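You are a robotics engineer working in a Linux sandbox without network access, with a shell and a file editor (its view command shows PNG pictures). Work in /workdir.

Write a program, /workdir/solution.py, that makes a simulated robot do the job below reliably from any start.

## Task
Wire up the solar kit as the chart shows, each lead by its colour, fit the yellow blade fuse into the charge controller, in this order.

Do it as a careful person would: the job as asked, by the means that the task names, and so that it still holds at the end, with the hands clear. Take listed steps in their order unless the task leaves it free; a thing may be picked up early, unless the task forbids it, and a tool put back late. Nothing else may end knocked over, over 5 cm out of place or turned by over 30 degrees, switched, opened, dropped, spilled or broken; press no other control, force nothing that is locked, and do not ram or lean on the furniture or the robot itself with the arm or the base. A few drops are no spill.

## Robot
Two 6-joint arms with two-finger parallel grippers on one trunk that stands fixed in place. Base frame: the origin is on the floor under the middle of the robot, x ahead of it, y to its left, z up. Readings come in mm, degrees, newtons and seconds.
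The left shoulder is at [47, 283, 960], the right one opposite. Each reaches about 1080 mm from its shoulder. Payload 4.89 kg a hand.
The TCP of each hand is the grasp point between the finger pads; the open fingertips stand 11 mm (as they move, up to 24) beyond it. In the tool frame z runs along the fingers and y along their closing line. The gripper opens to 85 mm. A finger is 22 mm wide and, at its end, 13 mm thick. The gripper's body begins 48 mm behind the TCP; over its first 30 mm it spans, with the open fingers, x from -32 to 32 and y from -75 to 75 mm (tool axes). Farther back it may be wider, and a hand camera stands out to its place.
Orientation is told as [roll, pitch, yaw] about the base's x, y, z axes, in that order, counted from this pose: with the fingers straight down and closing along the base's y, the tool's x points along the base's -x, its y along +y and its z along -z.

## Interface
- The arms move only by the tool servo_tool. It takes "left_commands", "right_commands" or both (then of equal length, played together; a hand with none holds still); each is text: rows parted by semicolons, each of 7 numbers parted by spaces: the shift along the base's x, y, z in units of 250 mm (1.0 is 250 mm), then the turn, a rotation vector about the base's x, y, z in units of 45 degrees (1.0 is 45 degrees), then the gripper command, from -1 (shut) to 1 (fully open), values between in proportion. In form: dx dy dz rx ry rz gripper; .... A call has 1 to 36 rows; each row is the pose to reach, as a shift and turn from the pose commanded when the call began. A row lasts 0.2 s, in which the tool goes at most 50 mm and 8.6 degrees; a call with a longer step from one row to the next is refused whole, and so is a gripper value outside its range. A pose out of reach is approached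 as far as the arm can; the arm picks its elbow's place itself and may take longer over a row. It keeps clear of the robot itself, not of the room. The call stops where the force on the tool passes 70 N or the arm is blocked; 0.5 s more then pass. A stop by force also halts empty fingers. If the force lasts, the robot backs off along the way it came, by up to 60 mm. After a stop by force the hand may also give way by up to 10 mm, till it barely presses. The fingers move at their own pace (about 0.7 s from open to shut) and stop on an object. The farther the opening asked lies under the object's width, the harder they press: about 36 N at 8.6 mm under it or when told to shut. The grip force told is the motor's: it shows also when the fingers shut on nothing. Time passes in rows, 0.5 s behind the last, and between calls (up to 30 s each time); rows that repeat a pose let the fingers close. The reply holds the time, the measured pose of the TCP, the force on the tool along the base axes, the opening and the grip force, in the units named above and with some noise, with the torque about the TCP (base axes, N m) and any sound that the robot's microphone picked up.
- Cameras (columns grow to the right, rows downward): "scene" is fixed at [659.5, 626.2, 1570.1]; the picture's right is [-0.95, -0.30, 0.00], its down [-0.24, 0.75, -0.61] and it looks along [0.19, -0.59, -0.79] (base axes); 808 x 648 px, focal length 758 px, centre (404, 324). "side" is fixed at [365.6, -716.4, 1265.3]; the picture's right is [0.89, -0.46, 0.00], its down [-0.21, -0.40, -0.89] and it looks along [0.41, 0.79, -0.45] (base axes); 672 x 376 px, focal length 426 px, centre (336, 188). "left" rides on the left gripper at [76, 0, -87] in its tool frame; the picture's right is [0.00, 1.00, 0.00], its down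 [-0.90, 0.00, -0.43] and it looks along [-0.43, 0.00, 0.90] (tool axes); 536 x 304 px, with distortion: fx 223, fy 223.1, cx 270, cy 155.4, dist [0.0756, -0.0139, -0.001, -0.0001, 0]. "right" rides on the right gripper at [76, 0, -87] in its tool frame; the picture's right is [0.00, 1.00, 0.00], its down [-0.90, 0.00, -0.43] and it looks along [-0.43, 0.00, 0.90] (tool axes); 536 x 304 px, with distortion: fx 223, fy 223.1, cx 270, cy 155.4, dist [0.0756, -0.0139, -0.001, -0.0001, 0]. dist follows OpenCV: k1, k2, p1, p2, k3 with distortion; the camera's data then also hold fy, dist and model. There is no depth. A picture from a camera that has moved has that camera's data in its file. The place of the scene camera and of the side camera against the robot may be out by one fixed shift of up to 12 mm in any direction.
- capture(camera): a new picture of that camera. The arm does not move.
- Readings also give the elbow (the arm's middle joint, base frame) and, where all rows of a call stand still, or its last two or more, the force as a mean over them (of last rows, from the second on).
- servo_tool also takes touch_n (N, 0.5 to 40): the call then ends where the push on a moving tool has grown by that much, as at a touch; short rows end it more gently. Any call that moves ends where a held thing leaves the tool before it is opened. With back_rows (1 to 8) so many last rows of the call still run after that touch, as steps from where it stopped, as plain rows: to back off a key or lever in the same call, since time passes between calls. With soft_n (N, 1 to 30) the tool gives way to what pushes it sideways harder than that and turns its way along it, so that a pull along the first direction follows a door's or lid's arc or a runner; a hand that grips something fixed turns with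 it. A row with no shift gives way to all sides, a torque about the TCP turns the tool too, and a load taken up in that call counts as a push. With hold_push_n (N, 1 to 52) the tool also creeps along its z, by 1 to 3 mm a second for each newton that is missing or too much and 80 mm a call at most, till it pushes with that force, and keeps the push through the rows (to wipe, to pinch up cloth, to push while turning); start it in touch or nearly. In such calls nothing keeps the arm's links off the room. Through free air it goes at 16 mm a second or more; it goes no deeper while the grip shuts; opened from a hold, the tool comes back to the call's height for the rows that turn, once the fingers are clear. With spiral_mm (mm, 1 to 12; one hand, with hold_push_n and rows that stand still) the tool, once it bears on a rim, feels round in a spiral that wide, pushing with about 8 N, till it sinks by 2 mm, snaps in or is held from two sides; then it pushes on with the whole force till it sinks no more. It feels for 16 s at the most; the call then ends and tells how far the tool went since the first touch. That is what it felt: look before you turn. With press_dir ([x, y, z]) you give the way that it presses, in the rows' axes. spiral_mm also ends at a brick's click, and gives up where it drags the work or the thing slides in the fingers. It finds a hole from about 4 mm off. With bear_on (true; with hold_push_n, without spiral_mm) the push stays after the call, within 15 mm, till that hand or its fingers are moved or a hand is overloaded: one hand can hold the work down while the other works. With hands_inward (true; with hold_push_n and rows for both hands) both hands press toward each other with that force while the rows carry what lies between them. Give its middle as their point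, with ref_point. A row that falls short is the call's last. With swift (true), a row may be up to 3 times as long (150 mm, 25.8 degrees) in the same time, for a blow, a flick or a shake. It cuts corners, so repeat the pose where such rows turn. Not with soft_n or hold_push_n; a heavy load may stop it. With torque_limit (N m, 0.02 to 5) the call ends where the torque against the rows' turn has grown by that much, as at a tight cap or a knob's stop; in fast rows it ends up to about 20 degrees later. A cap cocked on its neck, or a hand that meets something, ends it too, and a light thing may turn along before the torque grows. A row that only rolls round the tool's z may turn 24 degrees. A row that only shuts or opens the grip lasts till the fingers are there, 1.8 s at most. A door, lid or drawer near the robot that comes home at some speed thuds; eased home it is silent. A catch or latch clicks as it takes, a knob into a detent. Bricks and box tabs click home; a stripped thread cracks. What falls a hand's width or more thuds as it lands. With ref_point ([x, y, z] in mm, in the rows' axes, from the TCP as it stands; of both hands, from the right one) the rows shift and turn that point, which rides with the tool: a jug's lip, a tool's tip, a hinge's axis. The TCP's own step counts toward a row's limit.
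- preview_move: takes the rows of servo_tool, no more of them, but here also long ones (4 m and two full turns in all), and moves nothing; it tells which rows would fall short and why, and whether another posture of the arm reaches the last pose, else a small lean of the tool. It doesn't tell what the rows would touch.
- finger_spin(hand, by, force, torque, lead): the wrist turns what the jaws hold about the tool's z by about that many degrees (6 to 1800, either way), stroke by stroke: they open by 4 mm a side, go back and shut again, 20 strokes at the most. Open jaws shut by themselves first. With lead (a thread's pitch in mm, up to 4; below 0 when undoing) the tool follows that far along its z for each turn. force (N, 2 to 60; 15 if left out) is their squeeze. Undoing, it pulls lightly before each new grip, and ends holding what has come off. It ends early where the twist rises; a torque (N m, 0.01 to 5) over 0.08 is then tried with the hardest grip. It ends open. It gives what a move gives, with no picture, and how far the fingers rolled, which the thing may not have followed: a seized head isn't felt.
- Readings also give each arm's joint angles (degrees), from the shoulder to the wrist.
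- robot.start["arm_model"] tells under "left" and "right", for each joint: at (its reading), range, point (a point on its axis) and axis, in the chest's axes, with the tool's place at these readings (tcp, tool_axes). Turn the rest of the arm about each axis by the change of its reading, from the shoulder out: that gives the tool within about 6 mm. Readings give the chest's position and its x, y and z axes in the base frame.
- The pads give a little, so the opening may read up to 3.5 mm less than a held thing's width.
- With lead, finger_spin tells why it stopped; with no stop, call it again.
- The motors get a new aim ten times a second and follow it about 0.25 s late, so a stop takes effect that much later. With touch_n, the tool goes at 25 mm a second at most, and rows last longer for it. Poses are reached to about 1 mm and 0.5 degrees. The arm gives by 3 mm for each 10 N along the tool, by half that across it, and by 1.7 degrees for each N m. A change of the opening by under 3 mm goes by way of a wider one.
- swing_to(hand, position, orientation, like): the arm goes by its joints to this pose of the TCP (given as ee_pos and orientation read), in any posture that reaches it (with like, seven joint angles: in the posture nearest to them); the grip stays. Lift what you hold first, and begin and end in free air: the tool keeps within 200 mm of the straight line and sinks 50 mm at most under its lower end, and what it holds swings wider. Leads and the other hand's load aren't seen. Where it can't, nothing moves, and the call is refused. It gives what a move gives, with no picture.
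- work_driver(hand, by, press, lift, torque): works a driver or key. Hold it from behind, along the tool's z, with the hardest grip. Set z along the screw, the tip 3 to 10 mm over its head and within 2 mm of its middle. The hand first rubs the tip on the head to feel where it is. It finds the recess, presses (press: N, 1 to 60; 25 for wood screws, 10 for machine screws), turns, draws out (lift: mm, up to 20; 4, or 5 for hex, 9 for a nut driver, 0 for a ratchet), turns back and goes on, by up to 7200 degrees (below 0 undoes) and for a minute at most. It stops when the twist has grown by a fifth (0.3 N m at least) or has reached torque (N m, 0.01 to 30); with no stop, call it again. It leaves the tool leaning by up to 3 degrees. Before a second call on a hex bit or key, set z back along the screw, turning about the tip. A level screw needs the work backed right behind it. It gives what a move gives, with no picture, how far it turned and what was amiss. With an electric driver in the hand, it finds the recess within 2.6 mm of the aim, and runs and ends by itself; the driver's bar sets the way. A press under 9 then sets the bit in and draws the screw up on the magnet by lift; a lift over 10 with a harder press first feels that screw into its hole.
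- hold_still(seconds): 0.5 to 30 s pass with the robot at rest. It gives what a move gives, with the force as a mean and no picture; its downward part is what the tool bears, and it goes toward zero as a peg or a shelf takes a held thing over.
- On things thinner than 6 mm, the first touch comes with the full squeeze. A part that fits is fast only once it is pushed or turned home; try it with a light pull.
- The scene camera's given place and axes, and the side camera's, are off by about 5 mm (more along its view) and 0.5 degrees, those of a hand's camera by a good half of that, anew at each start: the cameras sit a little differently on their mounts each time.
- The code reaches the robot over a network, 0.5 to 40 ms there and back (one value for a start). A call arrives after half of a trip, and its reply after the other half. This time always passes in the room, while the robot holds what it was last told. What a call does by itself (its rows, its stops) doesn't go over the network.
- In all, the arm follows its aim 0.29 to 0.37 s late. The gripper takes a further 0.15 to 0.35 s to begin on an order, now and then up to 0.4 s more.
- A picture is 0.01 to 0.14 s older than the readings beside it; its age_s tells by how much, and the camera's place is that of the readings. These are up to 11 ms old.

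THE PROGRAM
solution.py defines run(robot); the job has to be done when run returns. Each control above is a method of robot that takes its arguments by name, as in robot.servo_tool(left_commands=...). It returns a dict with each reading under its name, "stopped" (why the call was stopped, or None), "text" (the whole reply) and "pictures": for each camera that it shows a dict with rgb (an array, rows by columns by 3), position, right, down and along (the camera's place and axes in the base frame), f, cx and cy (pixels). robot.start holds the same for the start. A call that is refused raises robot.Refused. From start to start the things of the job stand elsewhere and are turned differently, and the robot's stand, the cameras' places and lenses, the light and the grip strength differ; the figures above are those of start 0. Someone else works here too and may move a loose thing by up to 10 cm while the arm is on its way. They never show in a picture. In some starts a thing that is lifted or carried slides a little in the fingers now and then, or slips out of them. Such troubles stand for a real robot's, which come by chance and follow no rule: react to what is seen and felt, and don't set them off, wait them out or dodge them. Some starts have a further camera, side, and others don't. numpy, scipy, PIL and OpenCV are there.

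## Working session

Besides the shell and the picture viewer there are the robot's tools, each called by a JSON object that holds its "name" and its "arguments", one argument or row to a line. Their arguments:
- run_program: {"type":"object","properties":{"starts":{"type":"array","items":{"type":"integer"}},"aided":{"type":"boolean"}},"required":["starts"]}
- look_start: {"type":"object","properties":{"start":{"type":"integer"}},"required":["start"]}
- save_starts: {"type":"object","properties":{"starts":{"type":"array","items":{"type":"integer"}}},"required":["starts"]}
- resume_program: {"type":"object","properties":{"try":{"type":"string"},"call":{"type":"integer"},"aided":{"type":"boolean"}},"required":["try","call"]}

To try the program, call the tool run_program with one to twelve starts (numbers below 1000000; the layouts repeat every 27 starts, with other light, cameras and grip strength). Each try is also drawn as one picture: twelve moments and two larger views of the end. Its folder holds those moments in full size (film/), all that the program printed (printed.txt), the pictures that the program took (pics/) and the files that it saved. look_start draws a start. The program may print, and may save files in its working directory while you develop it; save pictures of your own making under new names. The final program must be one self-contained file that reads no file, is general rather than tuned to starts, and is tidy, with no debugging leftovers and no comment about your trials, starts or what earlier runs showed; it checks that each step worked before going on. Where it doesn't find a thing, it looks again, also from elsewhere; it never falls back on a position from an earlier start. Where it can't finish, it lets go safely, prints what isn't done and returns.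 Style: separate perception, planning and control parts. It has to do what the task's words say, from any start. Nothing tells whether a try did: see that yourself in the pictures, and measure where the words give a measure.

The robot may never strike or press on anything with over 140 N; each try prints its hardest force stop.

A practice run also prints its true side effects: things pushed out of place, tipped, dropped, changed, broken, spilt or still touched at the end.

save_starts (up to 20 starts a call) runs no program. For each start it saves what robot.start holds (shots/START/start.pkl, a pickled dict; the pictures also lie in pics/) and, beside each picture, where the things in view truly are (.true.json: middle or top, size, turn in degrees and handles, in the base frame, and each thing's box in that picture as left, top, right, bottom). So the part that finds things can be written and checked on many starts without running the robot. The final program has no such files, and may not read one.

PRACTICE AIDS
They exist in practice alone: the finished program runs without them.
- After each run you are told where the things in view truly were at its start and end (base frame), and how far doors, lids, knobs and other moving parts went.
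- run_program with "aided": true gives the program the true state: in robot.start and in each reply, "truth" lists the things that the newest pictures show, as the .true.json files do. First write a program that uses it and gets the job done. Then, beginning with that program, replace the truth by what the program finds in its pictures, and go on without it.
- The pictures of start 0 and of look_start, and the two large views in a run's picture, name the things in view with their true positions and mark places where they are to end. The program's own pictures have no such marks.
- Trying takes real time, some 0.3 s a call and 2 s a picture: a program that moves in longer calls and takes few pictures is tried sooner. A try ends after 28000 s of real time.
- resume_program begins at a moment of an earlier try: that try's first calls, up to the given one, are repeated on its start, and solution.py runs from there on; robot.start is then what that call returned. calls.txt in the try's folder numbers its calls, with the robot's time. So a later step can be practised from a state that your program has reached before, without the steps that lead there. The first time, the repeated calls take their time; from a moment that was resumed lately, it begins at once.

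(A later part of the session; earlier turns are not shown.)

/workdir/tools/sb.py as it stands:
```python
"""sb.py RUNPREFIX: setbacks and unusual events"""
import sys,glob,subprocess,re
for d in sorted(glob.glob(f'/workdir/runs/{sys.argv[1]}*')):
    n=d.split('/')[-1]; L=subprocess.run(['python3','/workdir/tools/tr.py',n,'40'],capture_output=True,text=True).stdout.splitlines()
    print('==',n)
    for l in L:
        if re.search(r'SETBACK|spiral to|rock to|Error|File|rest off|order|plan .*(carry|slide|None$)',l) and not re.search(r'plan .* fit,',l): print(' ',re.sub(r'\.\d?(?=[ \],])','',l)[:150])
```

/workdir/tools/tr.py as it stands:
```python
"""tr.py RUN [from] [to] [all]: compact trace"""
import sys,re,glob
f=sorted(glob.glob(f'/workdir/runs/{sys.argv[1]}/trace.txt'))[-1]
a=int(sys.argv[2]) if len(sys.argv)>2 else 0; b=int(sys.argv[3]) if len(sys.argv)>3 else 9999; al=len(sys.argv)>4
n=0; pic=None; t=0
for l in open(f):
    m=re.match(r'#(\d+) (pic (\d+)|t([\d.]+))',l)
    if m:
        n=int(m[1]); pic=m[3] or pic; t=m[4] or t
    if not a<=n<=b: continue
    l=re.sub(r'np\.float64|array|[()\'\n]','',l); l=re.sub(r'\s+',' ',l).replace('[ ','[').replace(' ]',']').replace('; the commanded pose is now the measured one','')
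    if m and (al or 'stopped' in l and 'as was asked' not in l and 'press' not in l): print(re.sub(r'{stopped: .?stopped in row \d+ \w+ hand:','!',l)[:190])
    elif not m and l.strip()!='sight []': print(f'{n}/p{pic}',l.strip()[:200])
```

```bash
cd /workdir && ls && wc -l src/* && python3 tools/sb.py 012
```

```text
exp
pics
runs
shots
solution.py
src
start0
tmp
tools
    19 src/00_head.py
   101 src/10_geometry.py
   118 src/20_kit.py
   177 src/30_view.py
   201 src/32_find_kit.py
   208 src/34_find_things.py
    95 src/36_close_up.py
   157 src/40_space.py
   132 src/42_grasps.py
   188 src/44_plans.py
   139 src/50_arms.py
   165 src/52_skills.py
   375 src/60_job.py
  2075 total
== 012_start0
  51/p23 plan yellow fuse [943 -103 744] None
  58/p24 plan yellow fuse [864 -101 744] None
  67/p25 plan yellow fuse [827 -101 744] carry, fuse, 32, right, 90, 0, 15, 0, -1, 12, 5, [909, -9, 810], -40
  82/p27 order [panel, lamp, fan, battery]
  154/p40 plan blue plug [812 151 747] carry, plug, 13, left, 0, 0, 15, 0, 0, 14, 1, [804, 151, 747], 0
  201/p47 rock to -12 [-32 1 14] snap
  206/p48 plan red plug [784 -139 747] carry, plug, 19, right, 270, 0, 25, 0, -1, 12, 7, [804, -64, 747], 32
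  221/p50 plan red plug [812 -66 747] carry, plug, 19, right, 270, 0, 25, 0, -1, 12, 7, [754, -91, 747], 0
  256/p56 plan red plug [868 -36 747] None
  256/p56 SETBACK the red plug is out of the hands reach
  259/p57 rest off by 7 -5
  274/p64 plan red plug [868 -36 747] None
  274/p64 SETBACK the red plug is out of the hands reach
  277/p65 rest off by 7 -5
  292/p72 plan red plug [868 -36 747] None
  292/p72 SETBACK the red plug is out of the hands reach
  295/p73 rest off by 7 -5
== 012_start12
  48/p22 plan yellow fuse [796 -79 744] carry, fuse, 13, right, 0, 0, 15, 0, 0, 14, 1, [910, -58, 810], 40
  63/p24 order [panel, lamp, fan, battery]
  167/p42 spiral to [-0 -1 6] None
  168/p42 rock to -12 [-30 -1 22] None
  169/p42 rock to -24 [-30 -0 14] snap
  174/p43 plan red plug [864 -134 747] carry, plug, 14, right, 0, 0, 0, 0, 0, 14, 1, [805, -134, 747], 0
  205/p48 plan red plug [910 -140 747] slide, lead, 34, right, 0, 20, 30, 0, 0, 14, 0, [782, -164, 742], -37
  233/p52 rest off by 1 1
== 012_start16
  48/p22 plan yellow fuse [894 -149 744] None
  55/p23 plan yellow fuse [830 -149 744] carry, fuse, 13, right, 0, 0, 15, 0, 0, 14, 1, [909, -58, 809], 40
  70/p25 order [panel, lamp, fan, battery]
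  175/p44 plan red plug [723 -110 746] carry, plug, 20, right, 270, 0, 25, 0, -1, 12, 7, [704, -60, 746], 0
  198/p47 SETBACK a hand was stopped on its way: stopped in row 11 right hand: the force on the tool changed by as much as was asked; the commanded pose
  233/p53 SETBACK a hand was stopped on its way: stopped in row 7 right hand: the force on the tool changed by as much as was asked; the commanded pose 
  234/p53 SETBACK in recovery a hand was stopped on its way: stopped in row 2 right hand: the force on the tool changed by as much as was asked; the com
  276/p72 SETBACK no red plug was found
  278/p73 rest off by 3 -2
  329/p97 SETBACK no red plug was found
  331/p98 rest off by 2 -1
  381/p121 SETBACK no red plug was found
  383/p122 rest off by 2 -1
== 012_start17
  48/p22 plan yellow fuse [826 -37 744] carry, fuse, 19, right, 270, 0, 25, 0, -1, 12, 5, [909, -57, 809], 40
  62/p24 order [panel, lamp, fan, battery]
  117/p34 plan white plug [659 187 746] carry, plug, 32, left, 90, 0, 38, 0, -1, 12, 6, [629, 137, 746], 0
  125/p35 SETBACK a hand was stopped on its way: stopped in row 7 left hand: the force on the tool changed by as much as was asked; the commanded pose n
  142/p38 SETBACK a hand was stopped on its way: stopped in row 6 left hand: the force on the tool changed by as much as was asked; the commanded pose n
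  165/p42 rock to -6 [-32 6 16] None
  166/p42 rock to 6 [-28 9 22] None
  167/p42 rock to 0 [-30 8 19] None
  174/p44 spiral to [-4 -2 1] None
  175/p44 rock to -12 [-34 3 14] None
  176/p44 rock to 3 [-29 7 23] None
  177/p44 rock to 0 [-29 6 21] None
  180/p45 SETBACK the white plug would not go into its socket
  212/p50 SETBACK the fingers met something above the blue plug
  246/p56 rock to -12 [-29 -0 16] snap
  278/p70 SETBACK no red plug was found
  280/p71 rest off by 5 2
  288/p75 SETBACK not seated controller, panel
  292/p77 SETBACK not seated panel, panel
  308/p80 rock to -12 [-30 -0 14] snap
  312/p81 plan yellow plug [763 34 746] carry, plug, 19, left, 270, 0, 25, 0, -1, 12, 7, [729, 59, 746], 0
  334/p84 SETBACK the fingers shut to 18 mm on the yellow plug
  350/p87 spiral to [2 -0 -0] snap
  380/p92 SETBACK a hand was stopped on its way: stopped in row 7 right hand: the force on the tool changed by as much as was asked; the commanded pose 
  381/p92 SETBACK in recovery a hand was stopped on its way: stopped in row 2 right hand: the force on the tool changed by as much as was asked; the com
  405/p98 rest off by 2 4
== 012_start2
  54/p24 plan yellow fuse [834 -235 744] carry, fuse, 21, right, 90, 0, 38, 0, -1, 12, 5, [909, 8, 810], -40
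  62/p25 SETBACK the fingers shut to 21 mm on the yellow fuse
  66/p27 plan yellow fuse [833 -233 744] carry, fuse, 40, right, 180, 0, 15, 0, 0, 14, 4, [755 , -158, 744], 74
  80/p29 plan yellow fuse [755 -158 744] carry, fuse, 13, right, 0, 0, 15, 0, 0, 14, 1, [909, 8, 810], 40
  95/p31 order [panel, lamp, fan, battery]
  201/p49 rock to -12 [-26 -0 14] snap
  206/p50 plan red plug [821 -60 746] carry, plug, 21, right, 270, 0, 25, 0, -1, 12, 7, [779, -60, 746], 0
  214/p51 SETBACK the fingers shut to 3 mm on the red plug
  216/p52 plan red plug [833 -58 746] slide, lead, 28, right, 0, 0, 0, 0, 0, 14, 0, [786, -219, 741], 58
  227/p53 plan red plug [820 -107 746] carry, plug, 20, right, 270, 0, 25, 0, -1, 12, 7, [754, -57, 746], 0
  235/p54 SETBACK a hand was stopped on its way: stopped in row 13 right hand: the held thing left the tool
  255/p58 plan red plug [864 -49 746] slide, lead, 57, right, 0, 0, 30, 0, 0, 8, 0, [739, -156, 741], 13
  301/p75 SETBACK no red plug was found
  303/p76 rest off by 1 -0
  326/p87 plan red plug [857 -66 746] carry, plug, 47, right, 0, -20, 30, 0, -12, 14, 4, [779, -42, 746], 0
  355/p91 rock to -12 [-31 -0 16] snap
  359/p92 rest off by 1 -0
  367/p96 SETBACK not seated controller, fan
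  391/p102 rest off by 1 -0
== 012_start20
  49/p22 plan yellow fuse [837 55 744] carry, fuse, 13, left, 0, 0, 15, 0, 0, 14, 1, [909, 57, 810], 40
  63/p24 order [panel, lamp, fan, battery]
  178/p44 SETBACK a hand was stopped on its way: stopped in row 13 right hand: the force on the tool changed by as much as was asked; the commanded pose
  186/p45 plan red plug [770 -64 746] carry, plug, 23, right, 90, 0, 15, 0, -7, 12, 7, [803, -89, 746], 0
  220/p50 plan red plug [757 47 746] carry, plug, 24, right, 90, 0, 25, 0, -4, 12, 6, [704, -2, 746], 0
  229/p51 SETBACK the fingers shut to 0 mm on the red plug
  232/p52 plan red plug [761 64 746] carry, plug, 27, left, 90, 0, 15, 0, -7, 12, 7, [804, 139, 746], 0
  261/p56 rock to -12 [-29 0 13] snap
  266/p57 rest off by 109 -41
  266/p57 plan fuse rest [737 84 747] slide, rest, 4, left, 90, 0, 10, 0, -14, 14, 6, [706, -20, 747], -178
  278/p59 rest off by 70 -24
  278/p59 plan fuse rest [727 46 747] slide, rest, 4, left, 270, 0, 25, 0, 0, 14, 6, [706, -20, 747], -178
  289/p61 rest off by 74 -23
  289/p61 plan fuse rest [724 51 747] slide, rest, 3, left, 270, 0, 25, 0, 0, 14, 6, [706, -20, 747], -178
  300/p63 rest off by 73 -22
  300/p63 plan fuse rest [723 50 747] slide, rest, 5, left, 90, 0, 25, 0, -14, 14, 6, [706, -20, 747], -178
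  311/p65 rest off by 67 -19
  311/p65 plan fuse rest [723 44 747] slide, rest, 4, left, 90, 0, 10, 0, 0, 8, 6, [706, -20, 747], 2
  322/p67 rest off by 68 -19
  322/p67 plan fuse rest [723 46 747] slide, rest, 4, left, 90, 0, 25, 0, 0, 14, 6, [706, -20, 747], -178
  333/p69 rest off by 64 -11
  333/p69 plan fuse rest [720 42 747] slide, rest, 6, left, 180, 0, 10, 0, 0, 14, 6, [706, -20, 747], -178
  344/p71 rest off by 3 -0
  367/p79 SETBACK the fingers shut to 0 mm on the yellow fuse
== 012_start25
  49/p22 plan yellow fuse [719 83 744] carry, fuse, 13, left, 0, 0, 15, 0, 0, 14, 1, [910, 57 , 810], 40
  62/p24 order [panel, lamp, fan, battery]
  135/p37 plan blue plug [824 79 746] carry, plug, 19, left, 90, 0, 25, 0, -1, 12, 7, [805, 129, 746], -1
  168/p43 plan blue plug [870 78 746] slide, lead, 27, left, 0, 0, 0, 0, 0, 14, 0, [774, 206, 741], -32
  220/p51 SETBACK the fingers met something above the red plug
  222/p52 plan red plug [741 31 746] carry, plug, 19, right, 180, 0, 30, 0, 0, 14, 1, [704, -68, 746], -32
  246/p55 SETBACK the fingers shut to 18 mm on the red plug
  265/p59 rest off by 53 -38
  265/p59 plan fuse rest [780 59 747] slide, rest, 3, left, 270, 0, 10, 0, 14, 14, 6, [765, 9, 747], -166
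  277/p61 rest off by 2 -1
== 012_start8
```

```bash
cd /workdir && cat src/00_head.py src/10_geometry.py src/20_kit.py src/60_job.py
```

```text
"""Wire the solar kit as its chart shows, then fit the blade fuse.

Units are mm, degrees, newtons and seconds. Positions are in the robot's base frame.
The file has five parts: geometry, perception, planning, control and the job itself.
"""
import functools
import heapq
import itertools
import math
from collections import Counter
from dataclasses import dataclass, field, replace
from typing import NamedTuple

import cv2
import numpy as np
from scipy import ndimage
from scipy.optimize import least_squares, minimize
from scipy.spatial.transform import Rotation


# ======================================================================================
# Geometry
# ======================================================================================

HANDS = ("left", "right")
UP = np.array([0.0, 0.0, 1.0])
FINGERS_DOWN = np.diag([-1.0, 1.0, -1.0])


class Setback(Exception):
    """A step did not work out; the caller may look again and retry."""


class Moved(Setback):
    """A thing is no longer where it was seen."""


class Missing(Setback):
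    """A thing cannot be found or reached, so that an immediate retry is of no use."""


def vec(*values):
    return np.array(values, float)


def unit(v):
    return v / np.maximum(np.linalg.norm(v, axis=-1, keepdims=True), 1e-9)


def wrap(angle):
    return (angle + 180.0) % 360.0 - 180.0


def heading_vector(heading):
    return vec(math.cos(math.radians(heading)), math.sin(math.radians(heading)), 0.0)


def heading_of(v):
    return math.degrees(math.atan2(v[1], v[0]))


def turn(axis, angle):
    return Rotation.from_euler(axis, angle, degrees=True).as_matrix()


def from_rotvec(rotvec):
    return Rotation.from_rotvec(rotvec, degrees=True).as_matrix()


def to_rotvec(matrix):
    return Rotation.from_matrix(matrix).as_rotvec(degrees=True)


def tool_axes(heading, tilt=0.0, roll=0.0):
    """Fingers lean toward the heading by tilt and to its left by roll; the camera rides behind."""
    return turn("z", heading) @ turn("x", roll) @ turn("y", -tilt) @ FINGERS_DOWN


@dataclass
class Pose:
    """A frame: its origin, and its axes as the columns of a matrix."""
    p: np.ndarray
    R: np.ndarray

    def __matmul__(self, other):
        return Pose(self.p + self.R @ other.p, self.R @ other.R)

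    def inverse(self):
        return Pose(-self.R.T @ self.p, self.R.T)

    def to_world(self, points):
        return np.asarray(points, float) @ self.R.T + self.p

    def to_local(self, points):
        return (np.asarray(points, float) - self.p) @ self.R

    def shifted(self, offset):
        return Pose(self.p + offset, self.R)

    def turned(self, rotvec, pivot):
        R = from_rotvec(rotvec)
        return Pose(pivot + R @ (self.p - pivot), R @ self.R)

    @property
    def heading(self):
        return heading_of(self.R[:, 0])


def level_pose(point, heading):
    return Pose(np.asarray(point, float), turn("z", heading))


def box_corners(low, high):
    return np.array(list(itertools.product(*zip(low, high))), float)


def fingertip_reach(opening):
    """How far the fingertips stand beyond the TCP; the four-bar fingers advance as they shut."""
    return math.sqrt(57.5 ** 2 - (opening / 2 - 5.7) ** 2) - 33.2


# --- What is known of the kit and of the hands: sizes, never places -------------------

PORTS = ("battery", "panel", "fan", "lamp")      # as labelled on chart and controller, left to right
PORT_OFFSETS = (75.0, 25.0, -25.0, -75.0)        # of the controller's sockets, from its middle
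COLOURS = ("red", "yellow", "blue", "white")
BENCH_HEIGHT = 740.0                             # only aims the first looks; it is then measured
SOCKET_HEIGHT = 35.5
CASE_HEIGHT = 65.7
LEAD_LENGTH = 540.0

# Boxes (low corner, high corner). The origin is on the table under the middle of the device's
# front; x runs into the device. The first box of each is its case.
DEVICE_BOXES = {
    "controller": [((0, -110, 0), (122, 110, CASE_HEIGHT)), ((37.5, -16.5, 0), (53, 16.5, 77.6))],
    "battery": [((0, -55, 0), (162, 55, 128)), ((25, -8, 0), (135, 8, 162))],
    "panel": [((0, -45, 0), (100, 45, CASE_HEIGHT)), ((18, -82, 62), (70, 82, 135)),
              ((60, -82, 100), (130, 82, 195)), ((120, -82, 160), (205, 82, 265))],
    "fan": [((0, -50, 0), (135, 50, CASE_HEIGHT)), ((42, -88, 70), (130, 88, 250))],
    "lamp": [((0, -40, 0), (80, 40, CASE_HEIGHT)), ((22, -20, 0), (62, 20, 130)),
             ((11, -18, 132), (73, 18, 178)), ((24, -31, 132), (60, 31, 178)), ((20, -22, 124), (64, 22, 187))],
}
BACKDROP_BOX = ((165, -700, 0), (450, 700, 280))  # the chart stands somewhere in here
HOLDER_TOP = vec(45.3, 0.0, 77.6)

PLUG_WIDTH = 14.0       # a plug's origin is the middle of its body; x points to its tip
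PLUG_NOSE = 14.5
PLUG_TIP = 24.0
FUSE_WIDTH = 29.0       # the fuse's origin is the middle of its body; x points along its blades
FUSE_LENGTH = 19.0
FUSE_THICKNESS = 9.0
BLADE_LENGTH = 11.0
REST_SIZE = (44.0, 52.0, 16.0)

CAMERA_IN_TOOL = vec(76.0, 0.0, -87.0)
CLEAR_SIGHT = unit(vec(-0.28, 0.0, 0.96))        # tool axes: from the camera past the fingertips


def rounded_box(size, radius):
    """Points whose hull is a box with chamfered edges."""
    half = np.array(size) / 2
    return np.vstack([box_corners(-(half - inset), half - inset) for inset in radius * (1 - np.eye(3))])


def rod(start, end, radius):
    """Points whose hull is a round rod along x."""
    angles = np.radians(np.arange(0, 360, 45))
    return np.array([(x, radius * math.cos(a), radius * math.sin(a)) for x in (start, end) for a in angles])


BARREL = rod(14.0, PLUG_TIP, 3.0)
BLADES = [box_corners((FUSE_LENGTH / 2 + 1, y - 3.5, -0.4), (FUSE_LENGTH / 2 + BLADE_LENGTH - 1, y + 3.5, 0.4))
          for y in (-7.7, 7.7)]
# The coloured parts of each kind of thing, its body first. A "lead" is a finger's width of cable.
SHAPES = {
    "plug": [rounded_box((28.0, PLUG_WIDTH, PLUG_WIDTH), 1.3), rod(-24.0, -14.0, 3.7), rod(-32.0, -24.0, 2.2)],
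    "fuse": [rounded_box((FUSE_LENGTH, FUSE_WIDTH, FUSE_THICKNESS), 0.2)],
    "rest": [rounded_box(REST_SIZE, 1.0)],
    "lead": [rod(-11.0, 11.0, 2.0)],
}
METAL_PARTS = {"plug": [BARREL], "fuse": BLADES, "rest": [], "lead": []}
HALF_HEIGHT = {kind: hulls[0][:, 2].max() for kind, hulls in SHAPES.items()}


def finger_boxes(opening):
    """Boxes in the tool frame that hold the fingers and their links."""
    inner, tip = opening / 2, fingertip_reach(opening)
    one_side = [((-11, inner, tip - 40), (11, inner + 13, tip)),
                ((-20, inner - 1, tip - 75), (20, inner + 22, tip - 36)),
                ((-14, inner + 15, tip - 80), (14, inner + 42, tip - 38)),
                ((-14, 30, -95), (14, 70, tip - 62))]
    mirrored = [((lo[0], -hi[1], lo[2]), (hi[0], -lo[1], hi[2])) for lo, hi in one_side]
    return np.array(one_side + mirrored, float)


@dataclass
class Kit:
    """Where the fixed parts stand. frame is the controller's; the devices stand in line with it."""
    frame: Pose
    sockets: dict = field(default_factory=dict)   # (device, port) -> middle of the socket's mouth
    seated: dict = field(default_factory=dict)    # (device, port) -> colour of the plug in it
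    table_front: float = -300.0                   # x of the table's near edge in frame

    @property
    def table(self):
        return self.frame.p[2]

    def on_table(self, points, margin):
        """Whether the points lie that far inside the part of the table that the leads can get to."""
        local = self.frame.to_local(points)
        width = max(abs(self.frame.to_local(mouth)[1]) for mouth in self.sockets.values()) + LEAD_LENGTH / 2
        return (local[..., 0] > self.table_front + margin) & (np.abs(local[..., 1]) < width - margin)

    def device_boxes(self):
        """The devices' boxes in frame."""
        boxes = list(DEVICE_BOXES["controller"]) + [BACKDROP_BOX]
        for (device, _), mouth in self.sockets.items():
            if device != "controller":
                foot = self.frame.to_local(mouth) * vec(1, 1, 0)
                boxes += [np.add(box, foot) for box in DEVICE_BOXES[device]]
        return np.array(boxes, float)

    def plug_boxes(self):
        """The seated plugs' boxes in frame, each with the stiff first stretch of its lead."""
        boxes = []
        for socket in self.seated:
            mouth = self.frame.to_local(self.sockets[socket])
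            boxes += [(mouth + (-30, -8, -8), mouth + (0, 8, 8)), (mouth + (-48, -4, -5), mouth + (0, 4, 4))]
        return np.array(boxes, float).reshape(-1, 2, 3)

    def fuse_seat(self, heading):
        """The pose of the fuse when it is home in its holder; it fits either way round."""
        return self.frame @ Pose(HOLDER_TOP + FUSE_LENGTH / 2 * UP, turn("z", heading) @ turn("y", 90))

    def seat(self, socket):
        """The pose of a plug that is home in the socket."""
        return Pose(self.sockets[socket] - PLUG_NOSE * self.frame.R[:, 0], self.frame.R)



# ======================================================================================
# The job
# ======================================================================================

class Survey:
    """Finds the fixed parts, reads the chart and calibrates the hand cameras."""

    # (distance, heading, tilt, roll) of the looks at the controller's sockets
    CALIBRATION_LOOKS = ((190, 0, 38, 0), (200, 35, 30, 0), (200, 0, 20, 22), (200, 0, 20, -22), (200, -35, 30, 0))

    def __init__(self, arms):
        self.arms, self.space = arms, arms.space
        self.overviews = []

    def find_kit(self):
        frame = self._find_controller()
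        kit = Kit(frame)
        self._find_devices(kit)
        self.space.update(kit)
        views = [view for hand in HANDS for look in self.CALIBRATION_LOOKS
                 for view in self.arms.view(hand, frame.to_world((0, 0, SOCKET_HEIGHT)), *look)]
        kit.frame = calibrate(views, frame)
        kit.sockets.update({("controller", port): mouth for port, mouth in zip(PORTS, port_mouths(kit.frame))})
        self._locate_sockets(kit)
        self.space.update(kit)
        return kit

    def _overview(self, ahead, spread):
        """One look with each hand, from high up."""
        goals = {hand: self.space.viewpoint(hand, vec(ahead, side * spread, BENCH_HEIGHT + 20), 420, 0, 25)
                 for hand, side in zip(HANDS, (1, -1))}
        self.arms.travel(goals, rest=3)
        views = [self.arms.look(hand) for hand in HANDS]
        self.overviews += views
        return views

    def _find_controller(self):
        for ahead, spread in ((880, 220), (880, 420), (960, 180), (760, 250)):
            for holder in filter(lambda found: found is not None, map(find_holder, self._overview(ahead, spread))):
                guess = level_pose(holder - HOLDER_TOP + 8 * UP, 0.0)
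                for distance, tilt in ((200, 40), (270, 32)):
                    for view in self.arms.view(None, guess.to_world((0, 0, SOCKET_HEIGHT)), distance, 0, tilt):
                        frame = find_controller(view, guess)
                        if frame is not None:
                            return frame
        raise Setback("the charge controller was not found")

    def _find_devices(self, kit):
        for offset in (None, 300, -300, 480, -480):
            if offset is not None:
                self.overviews += self.arms.view(None, kit.frame.to_world((0, offset, 20)), 340, 0, 35)
            places = find_devices(self.overviews, kit.frame)
            if places is not None:
                kit.sockets.update({(device, device): place for device, place in places.items()})
                return
        raise Setback("not all four devices were found")

    def _locate_sockets(self, kit):
        views = []
        for device in sorted(PORTS, key=lambda name: kit.sockets[name, name][1]):
            guess, mouth = kit.sockets[device, device], None
            guess = kit.frame.to_world((0, kit.frame.to_local(guess)[1], SOCKET_HEIGHT))
            for distance, heading, tilt in ((160, 0, 40), (160, 25, 35), (160, -25, 35), (130, 0, 48), (200, 0, 25)):
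                views += self.arms.view(None, guess, distance, heading, tilt)
                mouth = locate_socket([view for view in views if np.linalg.norm(view.pose.p - guess) < 270], kit.frame, guess)
                if mouth is not None:
                    break
            if mouth is None:
                raise Setback(f"the {device}'s socket was not found")
            kit.sockets[device, device] = mouth

    def read_wiring(self, kit):
        """The lead colour for each port."""
        for offset, distance, heading, tilt in ((0, 400, 0, 55), (80, 380, 10, 48), (-80, 380, -10, 48), (0, 480, 0, 42)):
            for view in self.arms.view(None, kit.frame.to_world((280, offset, 125)), distance, heading, tilt):
                wiring = read_chart(view, kit.frame)
                trace("chart", wiring)  #DEV
                if wiring is not None:
                    return wiring
        raise Setback("the chart could not be read")


class Bench:
    """Keeps track of the loose things, and looks for them where they are not as last seen."""

    def __init__(self, arms, kit):
        self.arms, self.kit = arms, kit
        self.things = []
        self.fuse_on_table = True

    def take_stock(self):
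        frame = self.kit.frame
        views = [view for y in (220, -220) for view in self.arms.view(None, frame.to_world((-180, y, 0)), 310, 0, -6)]
        self.kit.table_front = find_table_front(views, frame) or self.kit.table_front
        self.things = distinct([thing for view in views for colour in (*COLOURS, "wood")
                                for thing in self._sight(view, colour, frame.to_world((-100, 0, 0)), (460, 1100))])

    def known(self, kind, colour):
        return [thing for thing in self.things if (thing.kind, thing.colour) == (kind, colour)]

    def note(self, old, place):
        """The thing has been moved to the place, or has left the table if there is none."""
        self.things = [thing for thing in self.things if thing.name != old.name or thing.distance(old.pose.p) > 15]
        if place is not None:
            self.things.append(replace(old, pose=place))

    def find(self, kind, colour):
        """Fresh sightings of such things, and of the others of their colour, from the first place that has one."""
        self.fuse_on_table |= kind == "fuse"
        for spot, distance in self._search_spots(kind, colour):
            for view in self.arms.view(None, spot, distance):
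                seen = self._sight(view, colour, spot)
                wanted = [thing for thing in seen if thing.kind == kind]
                if wanted and wanted[0].trust < 0.9:
                    seen = self._look_closer(wanted[0], seen)
                    wanted = [thing for thing in seen if thing.kind == kind]
                if wanted:
                    self.things = [thing for thing in self.things if thing.name != wanted[0].name
                                   or kind == "plug" and thing.distance(view.pose.p) > 200] + wanted
                    return wanted, seen
        raise Missing(f"no {colour} {kind} was found")

    def _look_closer(self, thing, seen):
        for view in self.arms.view(None, thing.pose.p, 215):
            return self._sight(view, thing.colour, thing.pose.p)
        return seen

    def _search_spots(self, kind, colour):
        """(place, distance) of the looks to take: where last seen, then all over the table and between the devices."""
        frame = self.kit.frame
        known = [thing.pose.p for thing in self.known(kind, colour)]
        if len(known) == 2 and np.linalg.norm(known[0] - known[1]) < 120:
            known = [np.mean(known, axis=0)]
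        grid = [frame.to_world((x, y, 0)) for x in (-60, -220) for y in (0, 260, -260)]
        grid.sort(key=lambda spot: np.linalg.norm(spot - (known or [frame.p])[0]))
        edges = sorted(y + side * DEVICE_BOXES[device][0][1][1] for (device, _), mouth in self.kit.sockets.items()
                       for y in [0.0 if device == "controller" else frame.to_local(mouth)[1]] for side in (-1, 1))
        gaps = sorted({round((a + b) / 2) for a, b in itertools.pairwise(edges) if 20 < b - a < 75}, key=abs)
        return ([(spot, 215) for spot in known] + [(spot, 290) for spot in grid]
                + [(frame.to_world((50, y, 0)), 280) for y in gaps]
                + [(frame.to_world((-150, y, 0)), 320) for y in (500, -500)])

    def _sight(self, view, colour, centre, size=(400, 560)):
        fuse_too = colour == "yellow" and self.fuse_on_table
        things = find_things(view, self.kit, colour, centre, size, fuse_too)
        things = distinct(things + (find_on_controller(view, self.kit) if fuse_too else []))
        trace("sight", [(t.name, t.pose.p, round(t.pose.heading), round(t.match, 2), round(t.trust, 2)) for t in things])  #DEV
        return things

    def check_sockets(self):
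        """Look at the plugs that were seated, and forget those that are seen to have come out."""
        views = []
        for socket in sorted(self.kit.seated, key=lambda socket: self.kit.sockets[socket][1]):
            mouth, colour = self.kit.sockets[socket], self.kit.seated[socket]
            near = [view for view in views[-1:] if abs(view.pose.p[1] - mouth[1]) < 110]
            fresh = (view for heading in (0, 30, -30) for view in self.arms.view(None, mouth, 190, heading, 25))
            verdicts = []
            for view in itertools.chain(near, fresh):
                views.append(view)
                verdicts.append(socket_filled(view, self.kit, socket, colour))
                if verdicts[-1] or verdicts.count(False) == 2:
                    break
            if False in verdicts and not any(verdicts):
                print(f"Setback: the {colour} plug has come out of the {socket[0]}")
                trace("SETBACK not seated", socket)  #DEV
                del self.kit.seated[socket]


class Job:
    TRIES = 8          # steps for each plug, and for the fuse
    ROUNDS = 3         # of wiring and checking

    def __init__(self, robot):
        self.arms = Arms(robot, Space(robot.start))
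        self.kit = self.wiring = self.bench = self.planner = self.skills = self.rest_home = None
        self.fuse_fitted = False
        JOB[:] = [self]  #DEV

    def prepare(self):
        self.arms.width = dict.fromkeys(HANDS, 28.0)
        survey = Survey(self.arms)
        self.kit = survey.find_kit()
        trace("frame", self.kit.frame.p, "%.2f" % self.kit.frame.heading, {k[0][:3]: v for k, v in self.kit.sockets.items() if k[0] != "controller"})  #DEV
        self.wiring = survey.read_wiring(self.kit)
        self.planner = Planner(self.arms.space, self.kit)
        self.skills = Skills(self.arms, self.planner)
        self.bench = Bench(self.arms, self.kit)
        self.bench.take_stock()
        self.rest_home = next((rest.pose for rest in self.bench.known("rest", "wood")), None)

    def handle(self, kind, colour, plan_for, done=lambda thing: False):
        """Find a thing and bring it step by step to its goal, looking anew after each step or setback."""
        for _ in range(self.TRIES):
            plan = None
            self.arms.space.update(self.kit, self.bench.known("fuse", "yellow") if kind != "fuse" and not self.bench.fuse_on_table else [])
            try:
                things, seen = self.bench.find(kind, colour)
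                if done(things[0]):
                    return True
                thing, plan = self._choose(things, seen, plan_for)
                trace("plan", thing.name, thing.pose.p, plan and (plan.action, plan.grasp.thing.kind, "%.0f" % plan.cost, plan.grasp.hand, tuple(round(v, 1) for v in plan.grasp.style), plan.place and (plan.place.p, round(plan.place.heading))))  #DEV
                if plan is None:
                    self._draw_out(thing)
                elif self._carry_out(thing, plan, [other for other in seen if other is not thing]):
                    return True
            except Missing as missing:
                print(f"Setback: {missing}")
                trace("SETBACK", missing)  #DEV
                return False
            except Setback as setback:
                print(f"Setback: {setback}")
                trace("SETBACK", setback)  #DEV
                if plan is not None and not isinstance(setback, Moved):
                    self.planner.failures[plan.grasp.family] += 1
                self._recover()
        return False

    def _choose(self, things, seen, plan_for):
        """(thing, plan) that is cheapest. Of two plugs, the one nearer the robot is preferred."""
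        things = sorted(things[:2], key=lambda thing: self.kit.frame.to_local(thing.pose.p)[0])
        best, best_cost = (things[0], None), math.inf
        for rank, thing in enumerate(things):
            handicap = 3.0 * rank + 20.0 * max(0.0, 0.9 - min(thing.trust, thing.match))
            if handicap < best_cost:
                plan = plan_for(thing, Clutter(thing, self.kit, [other for other in seen if other is not thing]))
                if plan is not None and plan.cost + handicap < best_cost:
                    best, best_cost = (thing, plan), plan.cost + handicap
        return best

    def _carry_out(self, thing, plan, neighbours):
        """Do one planned step. True if the thing is then fitted."""
        skills = self.skills
        skills.pinch(skills.close_in(plan.grasp, neighbours))
        if plan.action == "slide":
            skills.slide(plan.place)
        else:
            skills.lift()
            if plan.action == "fit":
                skills.plug_in(plan.socket) if plan.socket else skills.fit_fuse()
                self.bench.note(thing, None)
                return True
            skills.set_down(plan.place)
        self.bench.note(thing, plan.place @ plan.grasp.thing.pose.inverse() @ thing.pose)
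        return False

    def _draw_out(self, thing):
        way = self.planner.dragging(thing)
        if way is None:
            raise Missing(f"the {thing.name} is out of the hands' reach")
        self.skills.drag(*way)
        self.bench.note(thing, thing.pose.shifted(way[2]))

    def _recover(self):
        """After a setback, put down what is still in the hand and note where it should be looked for."""
        skills = self.skills
        if skills.grasp is None:
            return
        hand, thing, opening = skills.grasp.hand, skills.grasp.thing, skills.grasp.opening
        now = self.arms.pose(hand) @ skills.held
        place = self.planner.resting_place(thing, now, [other for other in self.bench.things if other.distance(thing.pose.p) > 15])
        try:
            if skills.holding():
                skills.set_down(place)
            else:
                place = level_pose(vec(*now.p[:2], place.p[2]), now.heading)
        except Setback as setback:
            print(f"Setback: {setback}")
            trace("SETBACK in recovery", setback)  #DEV
        if skills.grasp is not None:
            skills.grasp = None
            self.arms.grip(hand, opening)
        self.bench.note(thing, place)

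    def stow_fuse(self):
        """Lay the fuse on the controller, where no lead can cover it or sweep it away."""
        self.bench.fuse_on_table = not self.handle(
            "fuse", "yellow", lambda fuse, clutter: self.planner.for_fuse(fuse, clutter, fit=False),
            done=lambda fuse: fuse.underside > self.kit.table + CASE_HEIGHT / 2)

    def open_sockets(self, port):
        return [socket for socket in ((port, port), ("controller", port)) if socket not in self.kit.seated]

    def connect(self, port):
        """Plug in what is still loose of the port's lead."""
        def plan_for(plug, clutter):
            return self.planner.for_plug(plug, clutter, self._socket_for(plug, port))

        for _ in self.open_sockets(port):
            if not self.handle("plug", self.wiring[port], plan_for):
                return

    def _socket_for(self, plug, port):
        """Of two plugs that lie side by side, the left one takes the left socket, so the lead makes no loop."""
        sockets = self.open_sockets(port)
        twins = [other for other in self.bench.known("plug", plug.colour) if other.distance(plug.pose.p) > 5]
        if not twins:
            return sockets[0]
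        side = -plug.pose.to_local(twins[0].pose.p)[1]
        return max(sockets, key=lambda socket: side * self.kit.sockets[socket][1])

    def wiring_order(self):
        """On each side the lead nearer the robot goes first, before a wired lead comes down on it."""
        def middle(port):
            plugs = self.bench.known("plug", self.wiring[port])
            ends = [self.kit.frame.to_local(plug.pose.to_world((-120, 0, 0))) for plug in plugs]
            return np.mean([self.kit.frame.to_local(plug.pose.p)[0] for plug in plugs] or [0.0]), np.sum(ends or [[0, 0]], axis=0)[1]

        def rank(port):
            (depth, side), span = middle(port), self.kit.sockets[port, port] - self.kit.sockets["controller", port]
            in_front = sum(other_depth < depth and other_side * side >= 0 for other_depth, other_side in map(middle, PORTS))
            return min(in_front, 1), -np.linalg.norm(span)

        order = sorted(PORTS, key=rank)
        trace("order", order)  #DEV
        return order

    def wire(self):
        order = self.wiring_order()
        for _ in range(self.ROUNDS):
            for port in order:
                self.connect(port)
            self.restore_rest()
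            self.bench.check_sockets()
            if self.wired:
                return

    @property
    def wired(self):
        return not any(map(self.open_sockets, PORTS))

    def restore_rest(self):
        """Put the fuse rest back if the leads have swept it aside."""
        def in_place(rest):
            trace("rest off by %.0f %.0f" % (rest.distance(self.rest_home.p), wrap(2 * (rest.pose.heading - self.rest_home.heading)) / 2))  #DEV
            return rest.distance(self.rest_home.p) < 35 and abs(wrap(2 * (rest.pose.heading - self.rest_home.heading))) < 40

        if self.rest_home is not None:
            self.handle("rest", "wood", functools.partial(self.planner.for_rest, home=self.rest_home), done=in_place)

    def fit_fuse(self):
        self.fuse_fitted = self.handle("fuse", "yellow", functools.partial(self.planner.for_fuse, fit=True))

    def withdraw(self):
        for hand in HANDS:
            try:
                self.arms.travel({hand: self.arms.space.parking(hand)})
            except Setback as setback:
                print(f"Setback: {setback}")

    def undone(self):
        """What is left of the job, in words."""
        if self.wiring is None:
            return ["the whole job"]
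        plugs = [f"the {self.wiring[port]} lead's plug in the {device}" for port in PORTS
                 for device, _ in self.open_sockets(port)]
        return plugs + ([] if self.fuse_fitted else ["the fuse"])


def run(robot):
    job = Job(robot)
    try:
        job.prepare()
        job.stow_fuse()
        job.wire()
        for _ in range(job.ROUNDS):
            if job.wired and not job.fuse_fitted:
                job.fit_fuse()
        for y in (200, -200): job.arms.view(None, job.kit.frame.to_world((-100, y, 0)), 330, 0, 0)  #DEV
    except Setback as setback:
        print(f"Given up: {setback}")
    job.withdraw()
    undone = job.undone()
    print("Not done: " + "; ".join(undone) if undone else "Done: the kit is wired and the fuse is fitted.")
```

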